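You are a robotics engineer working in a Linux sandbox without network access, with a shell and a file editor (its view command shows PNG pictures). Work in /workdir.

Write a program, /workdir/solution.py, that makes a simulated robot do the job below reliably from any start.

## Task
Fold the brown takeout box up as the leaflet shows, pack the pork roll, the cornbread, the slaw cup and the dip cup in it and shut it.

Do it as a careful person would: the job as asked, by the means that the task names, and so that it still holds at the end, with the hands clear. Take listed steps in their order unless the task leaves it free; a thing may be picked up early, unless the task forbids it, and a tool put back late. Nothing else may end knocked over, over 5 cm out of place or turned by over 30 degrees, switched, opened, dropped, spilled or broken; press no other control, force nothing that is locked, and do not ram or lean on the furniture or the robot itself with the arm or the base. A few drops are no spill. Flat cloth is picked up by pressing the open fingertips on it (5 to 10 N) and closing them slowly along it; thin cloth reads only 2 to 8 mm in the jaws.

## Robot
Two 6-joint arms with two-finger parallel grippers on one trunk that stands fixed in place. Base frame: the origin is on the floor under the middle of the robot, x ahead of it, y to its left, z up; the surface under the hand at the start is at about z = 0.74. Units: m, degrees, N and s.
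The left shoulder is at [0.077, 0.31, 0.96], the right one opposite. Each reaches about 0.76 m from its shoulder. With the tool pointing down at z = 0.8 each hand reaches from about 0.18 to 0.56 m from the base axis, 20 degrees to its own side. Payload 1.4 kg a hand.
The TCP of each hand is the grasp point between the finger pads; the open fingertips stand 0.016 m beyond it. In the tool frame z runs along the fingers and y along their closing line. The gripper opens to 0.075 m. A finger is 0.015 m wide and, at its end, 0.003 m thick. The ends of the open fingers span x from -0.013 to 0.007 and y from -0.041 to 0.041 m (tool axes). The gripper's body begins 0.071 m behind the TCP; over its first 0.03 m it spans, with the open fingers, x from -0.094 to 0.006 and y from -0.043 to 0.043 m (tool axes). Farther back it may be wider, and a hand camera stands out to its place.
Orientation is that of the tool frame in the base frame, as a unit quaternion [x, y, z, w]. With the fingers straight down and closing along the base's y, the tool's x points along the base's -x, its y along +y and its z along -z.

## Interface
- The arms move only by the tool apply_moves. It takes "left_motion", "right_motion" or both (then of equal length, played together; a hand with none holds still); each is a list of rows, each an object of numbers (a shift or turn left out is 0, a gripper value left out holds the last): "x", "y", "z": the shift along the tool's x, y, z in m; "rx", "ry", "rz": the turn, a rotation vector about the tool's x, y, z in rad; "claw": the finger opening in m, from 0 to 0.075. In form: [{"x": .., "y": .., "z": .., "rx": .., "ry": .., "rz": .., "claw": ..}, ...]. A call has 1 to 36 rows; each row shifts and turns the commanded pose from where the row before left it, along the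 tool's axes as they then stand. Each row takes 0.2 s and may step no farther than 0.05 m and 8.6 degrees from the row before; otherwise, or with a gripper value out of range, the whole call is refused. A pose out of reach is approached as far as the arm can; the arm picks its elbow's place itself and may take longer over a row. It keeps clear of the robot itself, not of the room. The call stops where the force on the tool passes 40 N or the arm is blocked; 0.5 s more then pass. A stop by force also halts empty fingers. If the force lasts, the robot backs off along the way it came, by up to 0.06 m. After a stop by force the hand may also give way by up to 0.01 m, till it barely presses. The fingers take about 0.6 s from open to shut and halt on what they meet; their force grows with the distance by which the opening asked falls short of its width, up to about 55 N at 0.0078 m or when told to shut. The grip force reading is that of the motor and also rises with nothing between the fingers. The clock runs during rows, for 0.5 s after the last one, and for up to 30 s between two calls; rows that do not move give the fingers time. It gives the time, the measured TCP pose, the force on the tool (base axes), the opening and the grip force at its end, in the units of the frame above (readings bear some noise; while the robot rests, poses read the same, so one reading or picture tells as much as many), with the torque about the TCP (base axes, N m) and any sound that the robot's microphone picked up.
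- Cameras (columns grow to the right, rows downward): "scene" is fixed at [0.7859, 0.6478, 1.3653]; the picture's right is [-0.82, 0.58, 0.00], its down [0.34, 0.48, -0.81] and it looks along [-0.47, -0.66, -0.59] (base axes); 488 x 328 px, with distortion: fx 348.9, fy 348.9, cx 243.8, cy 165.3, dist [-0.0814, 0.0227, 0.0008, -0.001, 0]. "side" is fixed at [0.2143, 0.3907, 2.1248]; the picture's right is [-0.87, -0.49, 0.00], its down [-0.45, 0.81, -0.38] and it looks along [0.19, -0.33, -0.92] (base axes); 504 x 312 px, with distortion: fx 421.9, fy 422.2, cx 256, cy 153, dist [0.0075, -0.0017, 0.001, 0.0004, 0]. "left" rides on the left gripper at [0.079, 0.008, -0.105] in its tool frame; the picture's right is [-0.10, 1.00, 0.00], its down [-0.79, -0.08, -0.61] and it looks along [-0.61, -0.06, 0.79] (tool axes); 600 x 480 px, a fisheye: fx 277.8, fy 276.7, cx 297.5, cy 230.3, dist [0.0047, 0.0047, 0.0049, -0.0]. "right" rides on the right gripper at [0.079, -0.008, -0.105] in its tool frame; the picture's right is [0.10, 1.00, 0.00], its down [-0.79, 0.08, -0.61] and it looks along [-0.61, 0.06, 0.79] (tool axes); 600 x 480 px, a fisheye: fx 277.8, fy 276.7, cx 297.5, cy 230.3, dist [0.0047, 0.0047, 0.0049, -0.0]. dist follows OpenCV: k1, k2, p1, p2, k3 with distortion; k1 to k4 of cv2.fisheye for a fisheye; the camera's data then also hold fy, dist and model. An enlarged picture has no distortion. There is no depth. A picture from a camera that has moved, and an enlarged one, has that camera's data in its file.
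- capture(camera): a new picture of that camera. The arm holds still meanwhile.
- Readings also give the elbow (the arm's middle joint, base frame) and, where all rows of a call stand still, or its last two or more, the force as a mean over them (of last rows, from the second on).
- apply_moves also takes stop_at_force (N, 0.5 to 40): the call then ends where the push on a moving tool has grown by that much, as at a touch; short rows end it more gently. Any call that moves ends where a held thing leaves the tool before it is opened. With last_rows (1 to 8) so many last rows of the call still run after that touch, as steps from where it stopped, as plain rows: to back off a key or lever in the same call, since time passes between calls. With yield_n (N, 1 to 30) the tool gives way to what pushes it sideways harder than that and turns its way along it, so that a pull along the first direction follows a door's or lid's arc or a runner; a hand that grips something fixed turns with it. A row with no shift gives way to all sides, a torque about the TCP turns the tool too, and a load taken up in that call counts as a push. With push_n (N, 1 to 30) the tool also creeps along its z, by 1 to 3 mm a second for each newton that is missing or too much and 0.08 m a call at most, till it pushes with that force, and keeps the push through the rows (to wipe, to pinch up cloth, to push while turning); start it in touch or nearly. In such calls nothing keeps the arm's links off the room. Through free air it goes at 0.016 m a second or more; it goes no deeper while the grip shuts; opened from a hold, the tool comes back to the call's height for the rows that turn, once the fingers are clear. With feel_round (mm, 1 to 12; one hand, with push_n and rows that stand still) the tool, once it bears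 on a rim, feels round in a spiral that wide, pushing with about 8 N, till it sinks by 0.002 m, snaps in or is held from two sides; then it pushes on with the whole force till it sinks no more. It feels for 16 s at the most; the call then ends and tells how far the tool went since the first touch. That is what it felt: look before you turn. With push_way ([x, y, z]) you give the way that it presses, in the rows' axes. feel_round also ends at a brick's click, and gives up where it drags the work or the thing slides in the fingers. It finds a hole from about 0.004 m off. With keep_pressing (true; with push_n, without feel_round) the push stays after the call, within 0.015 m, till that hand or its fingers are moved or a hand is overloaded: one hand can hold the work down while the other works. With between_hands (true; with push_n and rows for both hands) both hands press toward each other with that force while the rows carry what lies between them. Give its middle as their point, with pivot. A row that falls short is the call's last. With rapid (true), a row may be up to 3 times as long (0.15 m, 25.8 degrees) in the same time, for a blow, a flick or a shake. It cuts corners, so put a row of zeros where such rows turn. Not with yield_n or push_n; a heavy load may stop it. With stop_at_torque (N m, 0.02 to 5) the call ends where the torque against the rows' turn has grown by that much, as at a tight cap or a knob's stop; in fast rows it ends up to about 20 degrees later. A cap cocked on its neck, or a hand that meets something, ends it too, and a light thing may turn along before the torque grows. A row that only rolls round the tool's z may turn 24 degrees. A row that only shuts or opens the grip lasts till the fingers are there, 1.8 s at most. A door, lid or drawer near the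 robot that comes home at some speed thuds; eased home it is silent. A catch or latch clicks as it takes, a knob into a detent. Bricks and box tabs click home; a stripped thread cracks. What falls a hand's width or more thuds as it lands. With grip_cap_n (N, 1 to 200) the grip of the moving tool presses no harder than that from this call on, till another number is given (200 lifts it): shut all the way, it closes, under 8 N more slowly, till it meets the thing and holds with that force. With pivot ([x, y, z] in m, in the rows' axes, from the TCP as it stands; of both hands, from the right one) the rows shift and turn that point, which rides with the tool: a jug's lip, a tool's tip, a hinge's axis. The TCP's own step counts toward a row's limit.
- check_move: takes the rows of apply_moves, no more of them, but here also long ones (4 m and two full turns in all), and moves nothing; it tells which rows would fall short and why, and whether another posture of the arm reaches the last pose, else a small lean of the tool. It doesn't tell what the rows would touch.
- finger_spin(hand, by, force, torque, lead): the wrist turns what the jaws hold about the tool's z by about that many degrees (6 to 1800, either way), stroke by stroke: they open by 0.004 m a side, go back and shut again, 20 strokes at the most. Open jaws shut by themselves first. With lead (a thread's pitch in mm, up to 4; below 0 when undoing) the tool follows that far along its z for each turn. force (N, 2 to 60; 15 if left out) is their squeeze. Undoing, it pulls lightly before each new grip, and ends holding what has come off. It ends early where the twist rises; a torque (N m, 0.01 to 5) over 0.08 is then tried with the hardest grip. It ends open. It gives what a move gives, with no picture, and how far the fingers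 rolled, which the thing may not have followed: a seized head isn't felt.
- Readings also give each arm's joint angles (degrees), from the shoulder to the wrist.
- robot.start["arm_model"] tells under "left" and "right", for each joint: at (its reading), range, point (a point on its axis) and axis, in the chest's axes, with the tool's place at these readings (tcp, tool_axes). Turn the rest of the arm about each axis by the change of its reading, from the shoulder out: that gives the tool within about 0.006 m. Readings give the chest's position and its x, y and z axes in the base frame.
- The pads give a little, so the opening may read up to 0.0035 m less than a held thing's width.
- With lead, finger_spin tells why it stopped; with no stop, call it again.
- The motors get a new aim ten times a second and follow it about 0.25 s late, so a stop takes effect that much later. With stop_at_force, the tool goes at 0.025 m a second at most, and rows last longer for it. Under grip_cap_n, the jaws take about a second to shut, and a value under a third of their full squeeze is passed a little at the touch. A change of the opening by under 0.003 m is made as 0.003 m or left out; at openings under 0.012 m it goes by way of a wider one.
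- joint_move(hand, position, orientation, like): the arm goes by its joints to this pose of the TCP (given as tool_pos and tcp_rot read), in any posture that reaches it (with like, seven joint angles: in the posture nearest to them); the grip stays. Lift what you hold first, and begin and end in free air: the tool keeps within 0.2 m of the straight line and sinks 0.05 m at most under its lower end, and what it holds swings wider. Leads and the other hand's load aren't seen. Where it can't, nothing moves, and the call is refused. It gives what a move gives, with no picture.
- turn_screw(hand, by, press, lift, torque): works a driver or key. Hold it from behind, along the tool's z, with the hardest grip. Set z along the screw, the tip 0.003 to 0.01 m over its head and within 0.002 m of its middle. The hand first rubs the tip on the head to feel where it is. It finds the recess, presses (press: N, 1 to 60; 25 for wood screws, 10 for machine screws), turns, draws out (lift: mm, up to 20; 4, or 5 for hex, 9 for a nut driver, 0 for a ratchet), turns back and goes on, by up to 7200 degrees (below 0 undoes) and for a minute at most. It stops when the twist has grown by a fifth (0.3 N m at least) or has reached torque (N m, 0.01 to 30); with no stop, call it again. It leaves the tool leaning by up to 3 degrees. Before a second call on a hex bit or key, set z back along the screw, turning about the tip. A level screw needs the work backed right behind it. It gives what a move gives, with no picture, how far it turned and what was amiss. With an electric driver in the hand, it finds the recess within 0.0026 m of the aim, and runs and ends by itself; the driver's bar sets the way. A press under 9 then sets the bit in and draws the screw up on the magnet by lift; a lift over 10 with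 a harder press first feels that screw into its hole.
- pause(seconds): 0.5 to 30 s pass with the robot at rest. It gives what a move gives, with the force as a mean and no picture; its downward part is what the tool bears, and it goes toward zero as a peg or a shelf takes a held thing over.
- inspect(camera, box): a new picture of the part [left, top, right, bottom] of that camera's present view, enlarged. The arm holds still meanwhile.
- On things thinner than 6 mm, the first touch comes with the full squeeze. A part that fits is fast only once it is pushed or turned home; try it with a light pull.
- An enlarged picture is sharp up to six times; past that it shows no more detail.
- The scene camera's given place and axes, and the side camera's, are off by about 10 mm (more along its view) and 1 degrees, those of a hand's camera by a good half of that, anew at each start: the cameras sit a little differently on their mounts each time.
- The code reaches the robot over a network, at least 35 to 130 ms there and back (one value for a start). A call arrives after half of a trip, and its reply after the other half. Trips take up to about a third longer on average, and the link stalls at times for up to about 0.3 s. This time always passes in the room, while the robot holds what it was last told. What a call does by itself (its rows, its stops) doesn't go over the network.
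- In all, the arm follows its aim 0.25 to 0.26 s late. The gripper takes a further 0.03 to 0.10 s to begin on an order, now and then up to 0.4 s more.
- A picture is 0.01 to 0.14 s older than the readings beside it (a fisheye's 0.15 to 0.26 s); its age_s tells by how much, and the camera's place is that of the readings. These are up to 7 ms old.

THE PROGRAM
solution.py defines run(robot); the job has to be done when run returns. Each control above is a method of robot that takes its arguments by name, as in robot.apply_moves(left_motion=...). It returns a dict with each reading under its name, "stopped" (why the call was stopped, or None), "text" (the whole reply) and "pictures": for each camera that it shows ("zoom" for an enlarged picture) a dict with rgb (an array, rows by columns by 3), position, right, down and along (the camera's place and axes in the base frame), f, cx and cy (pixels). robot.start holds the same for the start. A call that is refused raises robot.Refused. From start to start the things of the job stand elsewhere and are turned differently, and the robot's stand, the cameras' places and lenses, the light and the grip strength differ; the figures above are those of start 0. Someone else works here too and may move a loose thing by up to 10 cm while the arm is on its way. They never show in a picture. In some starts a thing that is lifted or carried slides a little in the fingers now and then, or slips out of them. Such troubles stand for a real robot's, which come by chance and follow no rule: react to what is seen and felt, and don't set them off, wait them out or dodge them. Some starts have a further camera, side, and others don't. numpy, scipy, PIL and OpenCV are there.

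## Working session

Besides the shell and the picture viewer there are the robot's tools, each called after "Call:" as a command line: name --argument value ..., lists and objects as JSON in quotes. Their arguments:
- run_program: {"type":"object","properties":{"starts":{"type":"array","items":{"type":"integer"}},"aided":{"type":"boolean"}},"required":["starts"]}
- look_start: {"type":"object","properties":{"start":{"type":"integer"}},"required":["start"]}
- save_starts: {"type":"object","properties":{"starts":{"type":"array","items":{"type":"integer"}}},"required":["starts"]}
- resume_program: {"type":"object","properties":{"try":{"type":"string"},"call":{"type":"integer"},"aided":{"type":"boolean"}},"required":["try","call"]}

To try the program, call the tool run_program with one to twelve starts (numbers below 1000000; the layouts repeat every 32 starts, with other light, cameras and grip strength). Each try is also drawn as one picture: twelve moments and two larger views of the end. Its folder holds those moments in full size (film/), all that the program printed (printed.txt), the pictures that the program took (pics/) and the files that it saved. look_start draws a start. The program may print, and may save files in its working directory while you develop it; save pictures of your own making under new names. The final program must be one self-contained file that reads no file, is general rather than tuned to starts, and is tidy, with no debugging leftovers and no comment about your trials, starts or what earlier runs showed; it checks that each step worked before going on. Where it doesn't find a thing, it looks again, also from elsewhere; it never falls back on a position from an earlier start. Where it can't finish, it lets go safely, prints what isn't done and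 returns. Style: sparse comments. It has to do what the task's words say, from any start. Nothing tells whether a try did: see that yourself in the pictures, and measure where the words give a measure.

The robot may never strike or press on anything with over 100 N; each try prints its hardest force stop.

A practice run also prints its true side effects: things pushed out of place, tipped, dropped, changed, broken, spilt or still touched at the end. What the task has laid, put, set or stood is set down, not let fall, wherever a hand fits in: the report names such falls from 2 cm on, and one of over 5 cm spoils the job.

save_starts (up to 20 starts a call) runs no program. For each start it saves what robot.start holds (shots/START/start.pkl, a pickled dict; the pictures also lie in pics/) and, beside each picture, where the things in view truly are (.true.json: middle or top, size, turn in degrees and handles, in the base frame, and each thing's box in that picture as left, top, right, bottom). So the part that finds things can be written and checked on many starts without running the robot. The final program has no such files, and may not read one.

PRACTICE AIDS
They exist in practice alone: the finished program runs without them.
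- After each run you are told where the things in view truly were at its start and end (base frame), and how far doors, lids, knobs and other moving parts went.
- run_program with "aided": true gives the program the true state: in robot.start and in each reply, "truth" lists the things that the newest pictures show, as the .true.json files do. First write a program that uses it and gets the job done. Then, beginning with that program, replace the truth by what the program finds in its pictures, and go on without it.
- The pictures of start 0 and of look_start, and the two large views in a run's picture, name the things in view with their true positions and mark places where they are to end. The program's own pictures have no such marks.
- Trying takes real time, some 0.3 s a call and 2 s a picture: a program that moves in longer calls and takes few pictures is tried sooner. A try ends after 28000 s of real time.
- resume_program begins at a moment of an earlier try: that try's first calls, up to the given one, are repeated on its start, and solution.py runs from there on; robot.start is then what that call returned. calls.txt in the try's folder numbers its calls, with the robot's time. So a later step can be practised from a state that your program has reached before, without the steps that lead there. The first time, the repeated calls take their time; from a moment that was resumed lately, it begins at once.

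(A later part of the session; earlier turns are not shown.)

```bash
cd /workdir && cat dev/cal.py dev/dbg.py dev/vis.py
```

```text
CAL_SIGMA = np.array([1, 1.5, 2, 4, 3, 3] + [0.012] * 3 + [0.008] * 3 + [0.008, 0.008, 0.012] + [0.02] * 3 + [0.002, 0.001, 0.002] + [1.5, 1.5, 3, 3])


FRICTION = vec(0.28, 0.62, 0.46, 0.35, 0.35, 0.43)


class Arm:
    going = np.zeros(6)

    def __init__(self, robot, name):
        self.robot, self.name = robot, name
        self.cal = np.zeros(len(CAL_SIGMA))
        self.read(robot.start)
        self.cmd = self.raw
        self.claw = self.width
        p, R = campose(robot.start['pictures'][name])
        self.mount = self.raw[1].T @ (p - self.raw[0]), self.raw[1].T @ R
        self.views, self.tips = [], []
        self.bias, self.goal = np.zeros(6), self.raw

    def read(self, r):
        n = self.name
        if n + '_tool_pos' in r:
            R = Rot.from_quat(r[n + '_tcp_rot']).as_matrix()
            self.raw = np.array(r[n + '_tool_pos']) + R @ TIP, R
            self.force = np.array(r[n + '_wrist_force'])
            self.width = r[n + '_gripper_width']
            self.last = r

    def offsets(self, q, cal):
        """How far the joints truly stand from their readings."""
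        pts, R = links(self.name, q)
        mass, out = pts[4] - R @ vec(0.04, 0, 0.13), hor(q[..., 0])
        levers = [((mass - p) * way).sum(-1) for p, way in zip(pts, (out, out, out, np.cross(UP, out)))]
        return cal[:6] + np.stack([0 * levers[0], *levers, 0 * levers[0]], -1) * np.r_[0, cal[21:25], 0] / 0.3

    def mounted(self, points, cal):
        s = shoulder(self.name)
        return (points - s) @ expm(cal[9:12]).T + s + cal[6:9]

    def pose(self, q, cal=None):
        cal = self.cal if cal is None else cal
        p, R = fk(self.name, q + self.offsets(q, cal))
        return self.mounted(p + R @ cal[18:21], cal), expm(cal[9:12]) @ R

    def body(self, q, width=0.0):
        centres, radii = body(self.name, q + self.offsets(q, self.cal), width)
        return np.float32(self.mounted(centres, self.cal)), radii

    def true(self, reading):
        return self.pose(ik(self.name, *reading)[0])

    def solve(self, tip, R):
        """Joint readings that put the fingertip there, and the degrees left to the nearest limit."""
        cal, B, s = self.cal, expm(self.cal[9:12]), shoulder(self.name)
        q, reach = ik(self.name, (tip - cal[6:9] - s) @ B + s - B.T @ R @ cal[18:21], B.T @ R)
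        q = q - self.offsets(q - cal[:6], cal)
        return q, np.minimum(slack(q), reach * 600)

    def joints(self, tip, R):
        return self.solve(tip, R)[0]

    def lens(self, cal):
        p, R = self.mount
        return p + R @ cal[12:15] - cal[18:21], R @ expm(cal[15:18])

    def joints_of(self, pic):
        p, R = campose(pic)
        R = R @ self.mount[1].T
        return ik(self.name, p - R @ self.mount[0], R)[0]

    def camera(self, q, cal=None):
        cal = self.cal if cal is None else cal
        p, R = self.pose(q, cal)
        cp, cR = self.lens(cal)
        return p + R @ cp, R @ cR

    def tip_pixel(self, pic, y, cal, back=0.0):
        cp, cR = self.lens(cal)
        return project(pic, (vec(0.0055, y, -back) - cp) @ cR)

    @property
    def pos(self):
        return self.true(self.raw)[0]

    @property
    def aim(self):
        return self.true(self.cmd)

    @property
    def push(self):
        """Force that the soft joints put on the fingertip."""
        q = ik(self.name, *self.raw)[0]
        lag = wrap(ik(self.name, *self.cmd)[0] - q) - self.bias
        weight = vec(1, 1, 1, 4, 4, 4)
        J = jacobian(self.name, q)[:3].T
        return np.linalg.lstsq(J * weight[:, None], GAINS * np.radians(lag) * weight, rcond=None)[0]

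    def target(self, tip, R, force=(0, 0, 0), torque=(0, 0, 0), going=0):
        q = self.joints(tip, R)
        return fk(self.name, q + self.bias + going * FRICTION + np.degrees(jacobian(self.name, q).T @ np.r_[force, torque] / GAINS))

    def rows(self, way, step, turn, counts=None):
        """Rows through waypoints (tip, axes[, force, torque, claw, least rows]); None keeps the last."""
        rows, self.counts = [], []
        p, R = self.cmd
        q, going = self.joints(*self.goal), self.going
        for k, point in enumerate(way):
            tip, axes, force, torque, claw, least = tuple(point) + (None, None, ZERO, ZERO, None, 1)[len(point):]
            q, before = self.joints(tip, axes), q
            going = np.clip(going + wrap(q - before) / 0.25, -1, 1)
            p1, R1 = self.target(tip, axes, force, torque, going)
            p0, R0, rv = p, R, logm(R.T @ R1)
            shift = norm(p1 - R1 @ TIP - p0 + R0 @ TIP)
            n = max(least, int(np.ceil(max(shift / step, np.degrees(norm(rv)) / turn))))
            n = n if counts is None else counts[k]
            self.counts.append(n)
            for i in range(1, n + 1):
                pn, Rn = p0 + (p1 - p0) * i / n, R0 @ expm(rv * i / n)
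                d = R.T @ (pn - Rn @ TIP - p + R @ TIP)
                rows.append(dict(zip(('x', 'y', 'z', 'rx', 'ry', 'rz'), map(float, np.r_[d, rv / n]))))
                p, R = pn, Rn
            if claw is not None:
                rows[-n]['claw'] = self.claw = float(claw)
        self.next_going = going
        return rows, (p, R)

    def send(self, rows, **kw):
        self.short = False
        for i in range(0, len(rows), 36):
            r = self.robot.apply_moves(**{self.name + '_motion': rows[i:i + 36]}, **kw)
            self.read(r)
            if notes(r): log('NOTE', self.name, notes(r))
            self.short = bool(r['stopped']) or 'out of reach' in r['text']
            if self.short:
                self.cmd = self.raw
                return False
        return True

    def bearable(self, point):
        """The share of a waypoint's load under which the tool still counts as following."""
        tip, R, force, torque = point[:4]
        lag = norm(self.target(tip, R, force, torque)[0] - self.target(tip, R)[0])
        return min(1.0, 0.085 / max(lag, 1e-6))

    def path(self, way, step=0.03, turn=7.5, claw=None, hold=0, **kw):
        rows, end = self.rows(way, step, turn)
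        rows += [{} for _ in range(hold)]
        if claw is not None:
            rows[0]['claw'] = self.claw = float(claw)
        self.goal, self.going = way[-1][:2], self.next_going
        if self.send(rows, **kw):
            self.cmd = end
        return not self.short

    def grip(self, claw, cap=200, hold=2):
        self.claw = float(claw)
        return self.send([{'claw': self.claw}] + [{} for _ in range(hold)], grip_cap_n=cap)

    def go(self, tip, R=None, force=(0, 0, 0), torque=(0, 0, 0), **kw):
        return self.path([(tip, self.goal[1] if R is None else R, force, torque)], **kw)

    def by(self, d, **kw):
        return self.go(self.goal[0] + d, **kw)

    def settle(self, n=3, tol=0.0015):
        for _ in range(n):
            p, R = self.true(self.raw)
            if np.linalg.norm(self.goal[0] - p) < tol and np.linalg.norm(logm(self.goal[1] @ R.T)) < 0.015:
                break
            error = wrap(self.joints(*self.goal) - ik(self.name, *self.raw)[0])
            back = (error * self.going < 0) & (np.abs(error) > 0.1)
            self.bias = np.clip(self.bias + 0.9 * error * ~back, -2, 2)
            self.going = np.where(back, np.sign(error), self.going)
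            self.go(*self.goal)


def together(a, way_a, b, way_b, step=0.03, turn=7.5, **kw):
    """Both hands pass their waypoints at the same moments."""
    pairs = (a, way_a), (b, way_b)
    for arm, way in pairs:
        arm.rows(way, step, turn)
    counts = np.maximum(a.counts, b.counts)
    (rows_a, end_a), (rows_b, end_b) = (arm.rows(way, step, turn, counts) for arm, way in pairs)
    a.goal, b.goal, a.going, b.going = way_a[-1][:2], way_b[-1][:2], a.next_going, b.next_going
    for i in range(0, len(rows_a), 36):
        r = a.robot.apply_moves(**{a.name + '_motion': rows_a[i:i + 36], b.name + '_motion': rows_b[i:i + 36]}, **kw)
        a.read(r)
        b.read(r)
        if notes(r): log('NOTE', notes(r))
        a.short = b.short = bool(r['stopped']) or 'out of reach' in r['text']
        if a.short:
            a.cmd, b.cmd = a.raw, b.raw
            return False
    a.cmd, b.cmd = end_a, end_b
    return True


def take_view(arm, box, dbg=None):
    pic = arm.robot.capture(camera=arm.name)['pictures'][arm.name]
    q = arm.joints_of(pic)
    p, R = arm.camera(q)
    t, Rc, n, rms = fit_flat(pic, box.b(p), box.R.T @ R, dbg=dbg)
    if n >= 70:
        arm.views.append((q, t, Rc))
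    if arm.width > 0.07:
        for y in (arm.width / 2 + 0.0013, -arm.width / 2 - 0.0013):
            g = arm.tip_pixel(pic, y, arm.cal)
            uv = fingertip(pic, g, g - arm.tip_pixel(pic, y, arm.cal, 0.01))
            if uv is not None:
                arm.tips.append((y, uv))
    arm.pic = {k: v for k, v in pic.items() if k != 'rgb'}
    return n


def calibrate(arms, box):
    n = len(CAL_SIGMA)
    start = vec(*box.c[:2], box.yaw)

    def residuals(x):
        b = Box(*(start + x[:3] * [0.02, 0.02, 3]))
        out = [x]
        for i, arm in enumerate(arms):
            cal = x[3 + i * n:3 + (i + 1) * n] * CAL_SIGMA
            tip = -arm.mount[0] @ arm.mount[1]
            for q, t, Rc in arm.views:
                p, R = arm.camera(q, cal)
                out += [(p + R @ tip - b.w(t + Rc @ tip)) / 0.0008, logm(R @ (b.R @ Rc).T) / 0.004]
            for s in (1, -1):
                seen = [(y, *uv) for y, uv in arm.tips if y * s > 0]
                if seen:
                    y, u, v = np.median(seen, 0)
                    out.append((arm.tip_pixel(arm.pic, y, cal) - [u, v]) / 0.3)
        return np.concatenate(out)

    x = least_squares(residuals, np.r_[0, 0, 0, np.concatenate([a.cal / CAL_SIGMA for a in arms])], max_nfev=6).x
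    fit = least_squares(residuals, x, loss='soft_l1', f_scale=2, max_nfev=8)
    box.set(*(start + fit.x[:3] * [0.02, 0.02, 3]))
    for i, arm in enumerate(arms):
        arm.cal = fit.x[3 + i * n:3 + (i + 1) * n] * CAL_SIGMA
    return np.sqrt(np.mean(fit.fun[len(x):] ** 2))
import pickle
np.set_printoptions(suppress=True,linewidth=200,precision=1)
LOG=open('log.txt','w')
def log(*a): print(*a,file=LOG,flush=True)
def notes(r): return ' | '.join(l for l in r['text'].split('\n') if not l.startswith(('t:','left_','right_','left joints','right joints','chest','stops so far')))[:260]
SHORT={'back wall':'bw','right back ear':'rbe','right side':'rs','left back ear':'lbe','lid':'lid','left side':'ls','right lid wing':'rw','front wall':'fw','left lid wing':'lw','right front ear':'rfe','wall top':'top','inner wall':'iw','left front ear':'lfe','lid flap':'flap'}
HIDE=set()
def truth(r):
    o={}
    for t in r.get('truth',[]):
        if t['name']=='brown takeout box': o['box']=t
        elif 'now' in t: o[SHORT[t['name'][18:]]]=t['now']
    return o
def tstr(r):
    o=truth(r); b=o.pop('box',None)
    return (f"[{b['centre'][0]*1000:.0f} {b['centre'][1]*1000:.0f} {b['yaw']:.0f}{' t%d'%b['tilt'] if b['tilt'] else ''}] " if b else '')+' '.join(f'{k}={v:.0f}' for k,v in sorted(o.items()) if abs(v)>1.6 and k not in HIDE)
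def save_state(arms,box,name,extra=None):
    pickle.dump(dict(arms={a.name:{k:v for k,v in a.__dict__.items() if k not in('robot','last','other')} for a in arms},box=(*box.c[:2],box.yaw,box.angles),extra=extra,v=2),open(name+'.pkl','wb'))
def load_state(robot,f):
    d=pickle.load(open(f,'rb')); arms=[]
    for n in ('left','right'):
        a=Arm.__new__(Arm); a.__dict__.update(d['arms'][n]); a.robot=robot; a.last=robot.start; a.__dict__.setdefault('bias',np.zeros(6)); a.__dict__.setdefault('goal',a.aim); arms.append(a)
        if 'v' not in d: a.cal[18]-=0.0055
    load_state.extra=d['extra']; arms[0].other,arms[1].other=arms[1],arms[0]
    return arms[0],arms[1],Box(*d['box'])
def show(tag,a,B):
    rec(a); p,R=a.true(a.raw); W=a.push
    f=lambda v,k=1,d=0:'('+' '.join(f'{x*k:.{d}f}' for x in v)+')'
    log(tag,'tip',f(B.b(p),1000,1),'err',f((p-a.goal[0])@B.R,1000),f(np.degrees(logm(R@a.goal[1].T))@B.R),'push',f(W@B.R,1,1),'|F|',round(np.linalg.norm(a.force)),'w',round(a.width*1000,1),a.last.get(a.name+'_finger_force'),tstr(a.last))
REC=[]
def rec(a):
    r=a.last; n=a.name
    REC.append((n,a.cmd,a.raw,r[n+'_wrist_force'],r[n+'_wrist_torque'],r.get(n+'_joint angles')))
    pickle.dump(REC,open('rec.pkl','wb'))

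LONG={'bw':'back','rbe':'near back ear','rs':'near','lbe':'far back ear','lid':'lid','ls':'far','rw':'near wing','fw':'front','lw':'far wing','rfe':'near front ear','top':'top','iw':'inner','lfe':'far front ear','flap':'flap'}
class Track:
    def __init__(s,robot,B,off): s.robot,s.B,s.off=robot,B,np.array(off)
    def take(s,r):
        t=truth(r); b=t.pop('box',None)
        if b: s.B.set(b['centre'][0]+s.off[0],b['centre'][1]+s.off[1],b['yaw']+s.off[2])
        s.B.angles.update({LONG[k]:v for k,v in t.items()}); return tstr(r)
    def look(s,cam='side'):
        r=s.robot.capture(camera=cam); log('LOOK',s.take(r))
def st(tag,p,a):
    c,Q=a.true(a.raw); w=a.width; s=np.sign(Q[:,1]@p.M[:,0]); d=Q[:,1]*s*(w/2+0.001)
    O=p.foot+p.M@vec(p.behind,0,-0.003); c=c+Q[:,0]*(0.005 if Q[2,0]<0 else -0.006)
    f=lambda v:'(%.1f %.1f %.1f)'%tuple((v-O)@p.M*1000)
    log('  ',tag,'A',f(c-d),'B',f(c+d),'phi %.1f'%np.degrees(np.arcsin(unit(d)[2])),'w %.1f'%(w*1e3),'F',(a.force@p.M).round(0),tone(a.last,p.name))

def tone(r,name):
    o=truth(r); b=o.pop('box',None); k=[k for k,v in LONG.items() if v==name][0]
    return (f"[{b['centre'][0]*1000:.0f} {b['centre'][1]*1000:.0f} {b['yaw']:.0f}] " if b else '')+(f'{o[k]:.0f}' if k in o else '?')+(' iw %s fw %s'%(o.get('iw'),o.get('fw')) if name=='top' else '')
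def project(c,Q):
    x,y,z=Q[...,0],Q[...,1],Q[...,2]; d=c.get('dist')
    if c.get('model')=='fisheye':
        r=np.hypot(x,y); th=np.arctan2(r,z); t2=th*th
        s=th*(1+t2*(d[0]+t2*(d[1]+t2*(d[2]+t2*d[3]))))/np.maximum(r,1e-9)
        u,v=x*s,y*s
    else:
        z=np.maximum(z,1e-4); u,v=x/z,y/z
        if d is not None:
            r2=np.minimum(u*u+v*v,2); k=1+r2*(d[0]+r2*(d[1]+r2*d[4]))
            u,v=u*k+2*d[2]*u*v+d[3]*(r2+2*u*u), v*k+d[2]*(r2+2*v*v)+2*d[3]*u*v
    return np.stack([c['cx']+c['f']*u, c['cy']+c.get('fy',c['f'])*v],-1)
def campose(c):
    U,_,V=np.linalg.svd(np.array([c['right'],c['down'],c['along']],float).T); return np.array(c['position'],float),U@V
HALF=np.array([(0,-202),(39.6,-202),(41.5,-205),(72.5,-205),(74.4,-202),(95.9,-202),(99,-145.5),(102.6,-145.5),(104.8,-147.7),(142.3,-147.7),(152.5,-128),(152.5,-88.8),(154.4,-88.8),(154.4,88.8),(152.5,88.8),(152.5,128),(142.3,147.7),(104.8,147.7),(97.2,150.7),(106,152.4),(115,158.7),(124,169),(133,182.7),(141.5,200.4),(141.5,293.3),(97.2,310.2),(97.2,317.6),(91.5,317.6),(80,362),(0,362)])/1000
OUTLINE=np.r_[HALF,HALF[-2:0:-1]*[-1,1]]
def outline_points(gap=0.005):
    P,N=[],[]
    for a,b in zip(OUTLINE,np.roll(OUTLINE,-1,0)):
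        l=np.linalg.norm(b-a)
        if l<0.011: continue
        n=max(1,int((l-0.006)/gap)); d=(b-a)/l
        for t in np.linspace(0.004,l-0.004,n) if n>1 else [l/2]:
            P.append([*(a+d*t),0.003]); N.append([d[1],-d[0],0])
    return np.array(P),np.array(N)
def cardness(rgb):
    f=cv2.GaussianBlur(rgb.astype(np.float32),(0,0),0.8)
    return np.sqrt(np.maximum(f[...,0]-0.75*f[...,2],0)+4)
def sample(img,uv):
    s=uv.shape[:-1]; uv=uv.astype(np.float32).reshape(-1,s[-1] if len(s)>1 else 1,2)
    return cv2.remap(img,uv[...,0],uv[...,1],cv2.INTER_LINEAR,borderMode=cv2.BORDER_REPLICATE).reshape(s)
def fit_flat(c,t,R,reach=(30,20,12,8,5,3,3),dbg=None):
    """t,R: camera pose in box frame"""
    P0,N=outline_points(); img=cardness(c['rgb']); H,W=img.shape; R0,t0=R,t
    for w in reach:
        P=P0.copy(); P[((t-P)*N).sum(1)>0,2]=0.0003
        f=lambda t,R,P=P: project(c,(P-t)@R)
        uv=f(t,R); T=project(c,(P+np.cross([0,0,1],N)*1e-3-t)@R)-uv; n=np.c_[T[:,1],-T[:,0]]; n/=np.linalg.norm(n,axis=1)[:,None]
        n*=np.sign(((project(c,(P+N*1e-3-t)@R)-uv)*n).sum(1))[:,None]
        s=np.arange(-w-1.5,w+1.51,0.5); prof=sample(img,uv[:,None]+n[:,None]*s[None,:,None])
        g=prof[:,:-6]-prof[:,6:]; k=np.argmax(g*(1-0.3*np.abs(s[3:-3])/w),1).clip(1,g.shape[1]-2); i=np.arange(len(k))
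        a,b,d=g[i,k-1],g[i,k],g[i,k+1]; off=s[3:-3][k]+0.5*np.clip(0.5*(a-d)/np.minimum(a-2*b+d,-1e-6),-1,1)
        ok=(uv[:,0]>4)&(uv[:,0]<W-5)&(uv[:,1]>4)&(uv[:,1]<H-5)&(b>1.3)
        if c.get('model')=='fisheye': ok&=np.hypot(uv[:,0]-c['cx'],uv[:,1]-c['cy'])<300
        J=np.stack([((f(t+e*1e-4,R)-uv)*n).sum(1)/1e-4 for e in np.eye(3)]+[((f(t,Rot.from_rotvec(e*1e-4).as_matrix()@R)-uv)*n).sum(1)/1e-4 for e in np.eye(3)],1)
        x=np.zeros(6); lam=np.diag([1/0.02**2]*3+[1/0.08**2]*3)*max(1,w*w/4); cur=np.r_[t-t0,Rot.from_matrix(R@R0.T).as_rotvec()]
        for sc in (w,w/2,w/4,w/6,w/6):
            e=off-J@x; wt=ok/(1+(e/max(sc,0.6))**2)**2
            x=np.linalg.solve(J.T@(J*wt[:,None])+lam,J.T@(wt*off)-lam@cur)
        t=t+x[:3]; R=Rot.from_rotvec(x[3:]).as_matrix()@R
    good=ok&(np.abs(e)<1.2)
    if dbg is not None:
        im=c['rgb'].copy()
        for p,g in zip(f(t,R),good): cv2.circle(im,(int(p[0]*8),int(p[1]*8)),8,(0,255,0) if g else (255,0,0),-1,shift=3)
        dbg.append(im)
    return t,R,good.sum(),np.sqrt(np.mean(e[good]**2))
def fingertip(c,guess,up):
    """apex of a dark finger over card, in pixels"""
    k=4; r=26; up=unit(up); side=np.array([-up[1],up[0]])
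    a,b=np.meshgrid(np.arange(-r*k,r*k+1)/k,np.arange(-r*k,r*k+1)/k)
    uv=guess+a[...,None]*side-b[...,None]*up
    red=sample(c['rgb'][...,0].astype(np.float32),uv); card=sample(cardness(c['rgb']),uv)
    lo,hi=np.percentile(red,2),np.percentile(red,60)
    if hi<lo+50: return None
    n,lab,st,_=cv2.connectedComponentsWithStats((red<(lo+hi)/2).astype(np.uint8))
    if n<2: return None
    j=1+np.argmax(st[1:,4]); m=lab==j; top=st[j,1]
    if top<5*k or top>(2*r-10)*k or not m[-1].any(): return None
    xs=np.nonzero(m[top:top+3*k])[1]; x=xs.mean()
    if not 7*k<x<(2*r-7)*k or m[top+8*k].sum()>19*k: return None
    x=int(x); ring=card[top-4*k:top+8*k,x-7*k:x+7*k][~cv2.dilate(m.astype(np.uint8),np.ones((4*k+1,4*k+1)))[top-4*k:top+8*k,x-7*k:x+7*k].astype(bool)]
    if ring.min()<0.8*np.median(ring) or np.median(ring)<4.5: return None
    return guess+(xs.mean()/k-r)*side-(top/k-r)*up
```

```bash
cd /workdir && cat dev/plan.py
```

```text
class Failed(Exception):
    pass


def postures(name, tip, tilts=(0, 10, 20, 30, 40, 50), step=20):
    """Tool axes all round, as seen from the shoulder."""
    az = azimuth(tip - shoulder(name))
    grid = np.array([(a, t, r) for t in tilts for a in np.arange(-180, 180, 360 / max(1, round(t * 0.6))) for r in range(-180, 180, step)], float)
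    return rz(az + grid[:, 0]) @ ry(-grid[:, 1]) @ rz(grid[:, 2] - grid[:, 0]) @ np.diag([-1.0, 1, -1])


def room(arm, q, box, things, touched=(), width=0.0):
    """Least distance from the arm to the table, the trunk, the things and the card that it isn't to touch."""
    C, r = arm.body(q, width)
    fingers, rest = (C[..., :FINGERS, :], r[:FINGERS]), (C[..., FINGERS:, :], r[FINGERS:])
    return np.min([slab_gap(*fingers, box.slabs(touched) + things), slab_gap(*rest, box.slabs() + things + TRUNK),
                   (C[..., 32:, 2] - r[32:]).min(-1) - TABLE - CARD], 0)


def guarded(arm, q, width=0.0):
    """Room to the trunk as the robot's own guard reckons it from the asked angles."""
    return slab_gap(*coarse(*body(arm.name, q, width)), TRUNK) - 0.006


def cloud(arm, q, asked, width=0.0):
    """All the room that the arm takes at these joint angles, as one set of balls."""
    parts = [coarse(*arm.body(np.reshape(q, (-1, 6)), width)), coarse(*body(arm.name, np.reshape(asked, (-1, 6)), width))]
    centres = np.concatenate([part[0] for part in parts])
    return centres.reshape(-1, 3), np.tile(parts[0][1], len(centres))


def merit(lee, gap):
    return np.minimum(np.minimum(lee / 14, gap / 0.012), 1)


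def rate(arm, moments, things):
    """Merit of each posture along moments of (tips, axes, force, box, panels that may be touched, opening)."""
    lee, angles = 99, []
    for tips, Rs, force, *_ in moments:
        q, left = arm.solve(tips, Rs)
        angles.append((q, loaded(arm.name, q, force)))
        lee = np.minimum(lee, np.minimum(left, slack(angles[-1][1]) + 3))
    gap = np.where(lee > 5, 1.0, -1.0)
    for (q, asked), (*_, box, touched, width) in zip(angles, moments):
        ok = gap > 0.002
        if ok.any():
            gap[ok] = np.min([gap[ok], room(arm, q[ok], box, things, touched, width), guarded(arm, asked[ok], width)], 0)
    return merit(lee, gap)


def route(arm, q0, q1, box, things, other, width):
    """Joint angles along a free way from q0 to q1."""
    def margin(q):
        return np.min([room(arm, q, box, things, (), width) / 0.025, guarded(arm, q, width) / 0.015, slack(q) / 5,
                       ball_gap(*coarse(*body(arm.name, q, width)), *other) / 0.04, (arm.pose(q)[0][..., 2] - TABLE) / 0.03], 0)

    def along(corners, n):
        f = (np.arange(1, n + 1) / n)[:, None]
        legs = corners[..., :-1, None, :] * (1 - f) + corners[..., 1:, None, :] * f
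        return legs.reshape(*corners.shape[:-2], -1, 6)

    def cost(corners):
        return np.abs(np.diff(corners, axis=-2) * [1.6, 1.6, 1.2, 1, 1, 1]).max(-1).sum(-1)

    need = min(1.0, 0.85 * margin(np.array([q0, q1])).min())
    rng = np.random.default_rng(0)
    best = -np.inf, None
    for spread in (0, 8, 16, 30):
        n = 120 if spread else 1
        shift = rng.normal(size=(n, 1, 6)) * [0.7, 0.7, 0.7, 1.5, 1.5, 2] + [0, -0.8, 0, 0.8, 0, 0]
        vias = q0 + (q1 - q0) * np.sort(rng.uniform(size=(n, 2, 1)), 1) + spread * (shift + 0.4 * rng.normal(size=(n, 2, 6)))
        ways = np.concatenate([np.tile(q0, (n, 1, 1)), vias, np.tile(q1, (n, 1, 1))], 1)
        ways = ways[np.argsort(cost(ways))]
        rough = margin(along(ways, 3)).min(-1)
        for i in np.argsort(-np.minimum(rough, need), kind='stable')[:8]:
            m = margin(along(ways[i], 14)).min()
            if m > best[0]:
                best = m, ways[i]
            if m >= need:
                return along(ways[i], 14)
    if best[0] < min(0.4, need - 0.2):
        raise Failed(f'no free way for the {arm.name} arm')
    return along(best[1], 14)


def thin(arm, way):
    """Poses along the way, one row apart."""
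    tips, Rs = fk(arm.name, way)
    turn = np.degrees(np.arccos(np.clip((np.einsum('nij,nij->n', Rs[1:], Rs[:-1]) - 1) / 2, -1, 1)))
    done = np.r_[0, np.cumsum(np.maximum(norm(np.diff(tips, axis=0)) / 0.04, turn / 7.5) + 1e-9)]
    marks = np.linspace(0, done[-1], int(done[-1]) + 2)[1:]
    return list(zip(*arm.pose(np.stack([np.interp(marks, done, j) for j in way.T], 1))))


def finger_edges():
    depth = np.arange(0, 60, 2.0)
    half = np.interp(depth, (0, 28, 68), (2, 6.5, 23.5))
    return np.array([(x, s * h, -d) for d, h in zip(depth, half) for x in (6, -7 - 0.93 * d) for s in (1, -1)]) / 1000


EDGES = finger_edges()


def standoff(slab, P, away, Rs, edges=EDGES):
    """How far from P the shut fingers must stand to just touch the slab."""
    middle, R, half = slab
    Q = np.moveaxis((P[..., None, :] - middle + edges @ np.swapaxes(Rs, -1, -2)) @ R, -1, 0)
    v = away @ R + 1e-9
    ends = [(-q / k - abs(h / k), -q / k + abs(h / k)) for q, k, h in zip(Q, v, half)]
    enter, leave = np.max([e[0] for e in ends], 0), np.min([e[1] for e in ends], 0)
    return np.where(leave > enter, leave, -0.03).max(-1)


class Touch:
    """One moment of a push on a panel's outer face, with a thrust toward its hinge."""

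    def __init__(self, box, name, radius, along, force, thrust=0.0, width=0.0, lead=0.0):
        self.box, self.name, self.radius, self.width, self.thrust, self.lead = box, name, radius, width, thrust, lead
        O, M = box.hinge(name)
        self.P = O + M @ vec(radius, along, 0)
        self.away = unit(vec(*-M[:2, 2], max(-M[2, 2], 0)))
        self.force = M @ vec(-thrust, 0, force)
        self.turn = expm(unit(np.cross(UP, self.away)) * np.radians(lead))

    def level(self, Rs):
        return self.P + UP * np.maximum(0, TABLE + 0.0015 + lowest(Rs) - self.P[2])[..., None]

    def tips(self, Rs):
        P = self.level(Rs)
        return P + self.away * standoff(self.box.slab(self.name), P, self.away, Rs)[..., None]

    def flaw(self, Rs, tips):
        """Loss of merit where the fingers bear too near the hinge or far above their tips."""
        further, P = self.box.bent({self.name: self.box.angles[self.name] + 12}), self.level(Rs)
        d = (tips - P) @ self.away
        if self.lead:
            return 15 * (d - standoff(self.box.slab(self.name), P, self.away, Rs, EDGES[:20])) + 6 * np.abs(d)
        lever = (d - standoff(further.slab(self.name), P, self.away, Rs)) / np.radians(12)
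        return 6 * np.abs(d) + (0 if self.thrust else np.maximum(0, 1 - lever / self.radius / 0.7))


class Sweep:
    """Shut fingers carry a panel through its touches."""

    def __init__(self, touches, touched=()):
        self.touches, self.touched = touches, touched or (touches[0].name,)

    def postures(self, hand, middle):
        return postures(hand, middle, (0, 10, 20, 30, 40))

    def options(self, arm, things, count=12):
        """The best unlike postures: merit, axes, the pose to come from and the balls that the arm sweeps."""
        first, middle = self.touches[0], self.touches[len(self.touches) // 2].P
        Rs = self.postures(arm.name, middle)
        Rs = Rs[arm.solve(middle, self.touches[len(self.touches) // 2].turn @ Rs)[1] > 3]
        if not len(Rs):
            return []
        axes = [t.turn @ Rs for t in self.touches]
        tips = [t.tips(R) for t, R in zip(self.touches, axes)]
        entry = tips[0] + first.away * 0.012 - axes[0][..., 2] * 0.045
        moments = [(entry, axes[0], ZERO, first.box, (), first.width), (tips[0] + first.away * 0.012, axes[0], ZERO, first.box, self.touched, first.width)]
        moments += [(tip, R, t.force, t.box, self.touched, t.width) for tip, R, t in zip(tips, axes, self.touches)]
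        flaws = [t.flaw(R, tip) for tip, R, t in zip(tips, axes, self.touches)]
        score = rate(arm, moments, things) - np.max(flaws[1:], 0) - 0.1 * (1 + Rs[:, 2, 2])
        out = []
        for i in np.argsort(-score):
            if score[i] < 0.2 or len(out) == count:
                break
            if all(np.trace(Rs[i].T @ o[1]) < 2.8 for o in out):
                picks = [moments[k] for k in (0, 2, len(moments) // 2, -3, -1)]
                qs = [arm.joints(m[0][i], m[1][i]) for m in picks]
                out.append((score[i], Rs[i], entry[i], cloud(arm, qs[1::2], [loaded(arm.name, q, m[2]) for q, m in zip(qs, picks)])))
        return out


CHAIN = ('front', 'top', 'inner')


class Straddle(Touch):
    """A touch by the inner one of the open fingers, with the other outside the front wall."""

    def outward(self, Rs):
        return Rs[..., 1] * np.sign(Rs[..., 1] @ -self.box.R[:, 1])[..., None] * self.width / 2

    def tips(self, Rs):
        return super().tips(Rs) + self.outward(Rs)

    def flaw(self, Rs, tips):
        return 0 * tips[:, 0]


class Saddle(Straddle):
    """The fingers astride the upright front wall, the inner tip that far inside it and below its top."""

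    def __init__(self, box, along, inside, below, width, load):
        slope = np.degrees(np.arctan2(below + 0.005, inside - 0.005))
        super().__init__(box.bent({'front': 90, 'top': 80, 'inner': min(100, 10 + slope)}), 'inner', 0.03, along, 0, 0, width)
        O, M = self.box.hinge('front')
        self.P, self.force = O + M @ vec(span('front') - below, along, inside), -UP * load

    def tips(self, Rs):
        return self.P + UP * lowest(Rs)[..., None] + self.outward(Rs)


class Rollover(Sweep):
    """One finger carries the front wall up and the inner wall over; the other closes on the wall from outside."""

    def __init__(self, box, along):
        now = [box.angles[n] for n in CHAIN]
        overlap = span('top') * sind(sum(now))
        touches = []
        for front in (0, 8, 22, 38, 55, 72, 90):
            state = np.maximum((front, 27, 4), now) if front else now
            radius = span('inner') - overlap / sind(min(sum(state), 55))
            touches.append(Straddle(box.bent(dict(zip(CHAIN, state))), 'inner', radius, along, 1.5 * (front > 0), 0.8, 0, 35))
        again = (((55, 22, 2), 32, 0, 0, 30), ((45, 22, 2), 20, 0, 0, 30), ((62, 24, 3), 20, 0, 1, 25), ((78, 26, 4), 21, 30, 2, 15), ((90, 35, 6), 23, 52, 3.5, 5))
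        for state, radius, width, force, lead in again:
            touches.append(Straddle(box.bent(dict(zip(CHAIN, state))), 'inner', radius / 1000, along, force, 0, width / 1000, lead))
        sinking = ((27, -19, 52, 3), (32, -5, 46, 6), (32, 8, 38, 9), (30, 22, 35, 9), (29, 35, 34, 8))
        touches += [Saddle(box, along, inside / 1000, below / 1000, width / 1000, load) for inside, below, width, load in sinking]
        self.clamp = Saddle(box, along, 0.0085, 0.035, 0.01, 0)
        super().__init__(touches, CHAIN + ('near front ear', 'far front ear'))

    def postures(self, hand, middle):
        yaw, roll, pitch = (a.ravel() for a in np.meshgrid((-8, 0, 8, 172, 180, 188), (-8, 0, 8), np.arange(-40, 41, 8.0)))
        return self.touches[0].box.R @ rx(roll) @ ry(pitch) @ rz(yaw) @ frame(-UP, vec(1, 0, 0))


class Grip:
    """One moment at which the fingers hold a panel by its faces and turn with it."""

    def __init__(self, box, name, spot, start, swivel=0.6):
        O, M = box.hinge(name)
        turn = M @ start.hinge(name)[1].T
        self.box, self.name, self.force, self.width = box, name, ZERO, 0.03 if box is start else 0.012
        self.P, self.away, self.turn = O + M @ spot, M[:, 0], expm(-swivel * (logm(turn) @ M[:, 2]) * M[:, 2]) @ turn

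    def tips(self, Rs):
        return self.P + 0 * Rs[..., 0]

    def flaw(self, Rs, tips):
        return 0 * tips[:, 0]


class Haul(Sweep):
    def __init__(self, boxes, name, spot, touched=()):
        super().__init__([Grip(box, name, spot, boxes[0]) for box in boxes], touched)

    def postures(self, hand, middle):
        pitch, flip = (a.ravel() for a in np.meshgrid(np.arange(-63, 64, 7.0), (1, -1)))
        first = self.touches[0]
        return first.box.hinge(first.name)[1] @ rz(pitch) @ frame(vec(-1, 0, 0), np.multiply.outer(flip, vec(0, 1, 0)))


def pin_options(arm, spots, boxes, things, load, pull):
    """Poses in which shut fingers can hold the card down: merit, tips, axes and balls."""
    Rs = [postures(arm.name, spot, step=30) for spot in spots]
    tips = np.concatenate([spot + UP * lowest(R)[:, None] for spot, R in zip(spots, Rs)])
    Rs = np.concatenate(Rs)
    force = pull - UP * load
    score = rate(arm, [(tips - Rs[..., 2] * 0.04, Rs, ZERO, boxes[0], (), 0)] + [(tips, Rs, force, b, (), 0) for b in boxes], things)
    tips, Rs, score = tips[score > 0.3], Rs[score > 0.3], score[score > 0.3]
    q = arm.joints(tips, Rs)
    asked = loaded(arm.name, q, force)
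    lag = norm(fk(arm.name, asked)[0] - fk(arm.name, q)[0])
    score = score - 2 * lag - 20 * np.maximum(0, lag - 0.08)
    keep = np.argsort(-score)[:900]
    centres, radii = coarse(*body(arm.name, np.stack([q, asked], 1)[keep]))
    return score[keep], tips[keep], Rs[keep], centres, radii


def plan_pair(arms, sweeps, spots, things, load):
    """Plans, the best first, for one hand to sweep while the other holds the card down."""
    plans = []
    touches = sweeps[0].touches
    boxes = [touches[k].box for k in (0, len(touches) // 2, -1)]
    pull = capped(-max((t.force * [1, 1, 0] for t in touches), key=norm), 0.45 * load)
    for arm in arms:
        if plans and max(p[0] for p in plans) > 0.7:
            break
        options = [(*o, sweep) for sweep in sweeps for o in sweep.options(arm, things)]
        if not options:
            continue
        held, tips, Rs, centres, radii = pin_options(arm.other, spots, boxes, things, load, pull)
        for score, R, entry, balls, sweep in sorted(options, key=lambda o: -o[0])[:16 if len(held) else 0]:
            twist = np.max([np.abs(np.cross(t.P - tips, t.force)[:, 2]) for t in sweep.touches], 0)
            total = np.minimum(held, score) + 0.2 * (held + score - 2) - 0.6 * twist
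            top = np.argsort(-total)
            for part in (top[:150], top[150:]):
                if len(part):
                    apart = ball_gap(centres[part], radii, *balls).min(-1)
                    both = total[part] + np.minimum(0, apart / 0.045 - 1) * 1.2
                    i = part[np.argmax(both)]
                    plans.append((both.max(), arm, sweep, R, entry, tips[i], Rs[i], apart[np.argmax(both)], score, held[i]))
                    if apart[np.argmax(both)] > 0.04:
                        break
    return sorted(plans, key=lambda p: -p[0])


WIDE = 0.075


class Bite:
    """One finger stands inside the crease while the other takes the panel from outside and rolls it up about the first."""

    def __init__(self, box, name, along, pitch, flip, top, behind=0.046):
        O, self.M = box.bent({name: 0}).hinge(name)
        self.box, self.name, self.top, self.length = box, name, top, span(name)
        self.behind = min(behind, WIDE - 0.007 - self.length * cosd(box.angles[name]))
        self.foot = O + self.M @ vec(-self.behind, 0, CARD / 2) + np.multiply.outer(along, self.M[:, 1])
        self.stance = rx(pitch) @ frame(-UP, np.multiply.outer(flip, vec(0, 1, 0)))
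        self.corner = np.where(pitch * flip < 0, 0.005, -0.006) * np.minimum(1, np.abs(pitch) / 5)

    def point(self, roll, width, lift=0.0, down=0.0, inward=0.0, share=0.0, twist=0.0):
        R = self.M @ ry(-roll) @ self.stance
        across = self.M @ ry(-roll) @ vec(width / 2 + 0.001, 0, 0)
        corner = R[..., 0] * self.corner[..., None]
        force = self.M @ vec(-inward, 0, -down)
        torque = np.cross(corner + across * (2 * share - 1), force) - self.M[:, 1] * twist
        return self.foot + UP * lift + across - corner, R, force, torque

    def slip(self, arm, roll):
        """How far the inner finger stands from its place."""
        return (arm.pos - self.point(roll, arm.width)[0]) * [1, 1, 0]

    def width(self, roll, angle):
        return self.behind * cosd(roll) + self.length * max(0, cosd(angle - roll)) + CARD / 2

    def carried(self, roll, start, angle):
        """The panel's angle at this roll if its edge stays where the finger took it."""
        height = self.length * sind(angle - start) + self.behind * (sind(roll) - sind(start))
        return roll + np.degrees(np.arcsin(min(height / self.length, 0.75)))

    def shown(self, roll, width):
        return roll + np.degrees(np.arccos(np.clip((width - self.behind * cosd(roll)) / self.length, 0, 1)))

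    def moments(self):
        box, name, angle = self.box, self.name, self.box.angles[self.name]
        poses = [(-2, WIDE, 0.02 + self.length * sind(angle), 0), (-2, WIDE, 0, 12), (0, self.width(0, 90), 0, 12),
                 (self.top / 2, 0.06, 0, 12), (self.top, WIDE, 0, 10), (self.top, self.width(self.top, 130), 0, 12)]
        return [(*self.point(*pose)[:3], box, [name] + [n for n in PANELS if PANELS[n][0] == name], pose[1]) for pose in poses]


def plan_bite(arms, box, name, things, alongs, behind=0.046):
    along, pitch, flip = (a.ravel() for a in np.meshgrid(alongs, np.arange(-40, 41, 8.0), (1, -1)))
    best = -np.inf, None, None
    for arm in arms:
        for top in (40, 34, 28):
            score = rate(arm, Bite(box, name, along, pitch, flip, top, behind).moments(), things) - np.abs(pitch) / 150 - np.abs(along - np.mean(alongs)) + top / 50 - 0.8
            i = np.argmax(score)
            if score[i] > best[0]:
                best = score[i], arm, Bite(box, name, along[i], pitch[i], flip[i], top, behind), vec(along[i] * 1000, pitch[i], flip[i], top)
    return best


def between(box, goal, share):
    return Box(*(box.c + (goal.c - box.c) * share)[:2], box.yaw + wrap(goal.yaw - box.yaw) * share, box.angles)


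def plan_drag(arms, box, goal, spots, things, load):
    """The hand, spot and axes (both in the box's frame) with which the open fingers can drag the card to the goal."""
    yaw, pitch = (a.ravel() for a in np.meshgrid(np.arange(0, 360, 15.0), np.arange(-40, 41, 10.0)))
    stances = rz(yaw) @ ry(pitch) @ frame(-UP, vec(1, 0, 0))
    best = -np.inf, None, None, None
    for arm in arms:
        for spot in spots:
            force = unit(goal.w(spot) - box.w(spot)) * load * 0.55 - UP * load
            moments = []
            for share, lift, f in ((0, 0.05, ZERO), (0, 0, force), (0.5, 0, force), (1, 0, force), (1, 0.05, ZERO)):
                b = between(box, goal, share)
                moments.append((b.w(spot) + UP * (lift + lowest(b.R @ stances))[:, None], b.R @ stances, f, b, (), WIDE))
            score = rate(arm, moments, things) - np.abs(pitch) / 200 - norm(spot[:2] - vec(0, 0.05))
            i = np.argmax(score)
            if score[i] > best[0]:
                best = score[i], arm, spot, stances[i]
    return best
```

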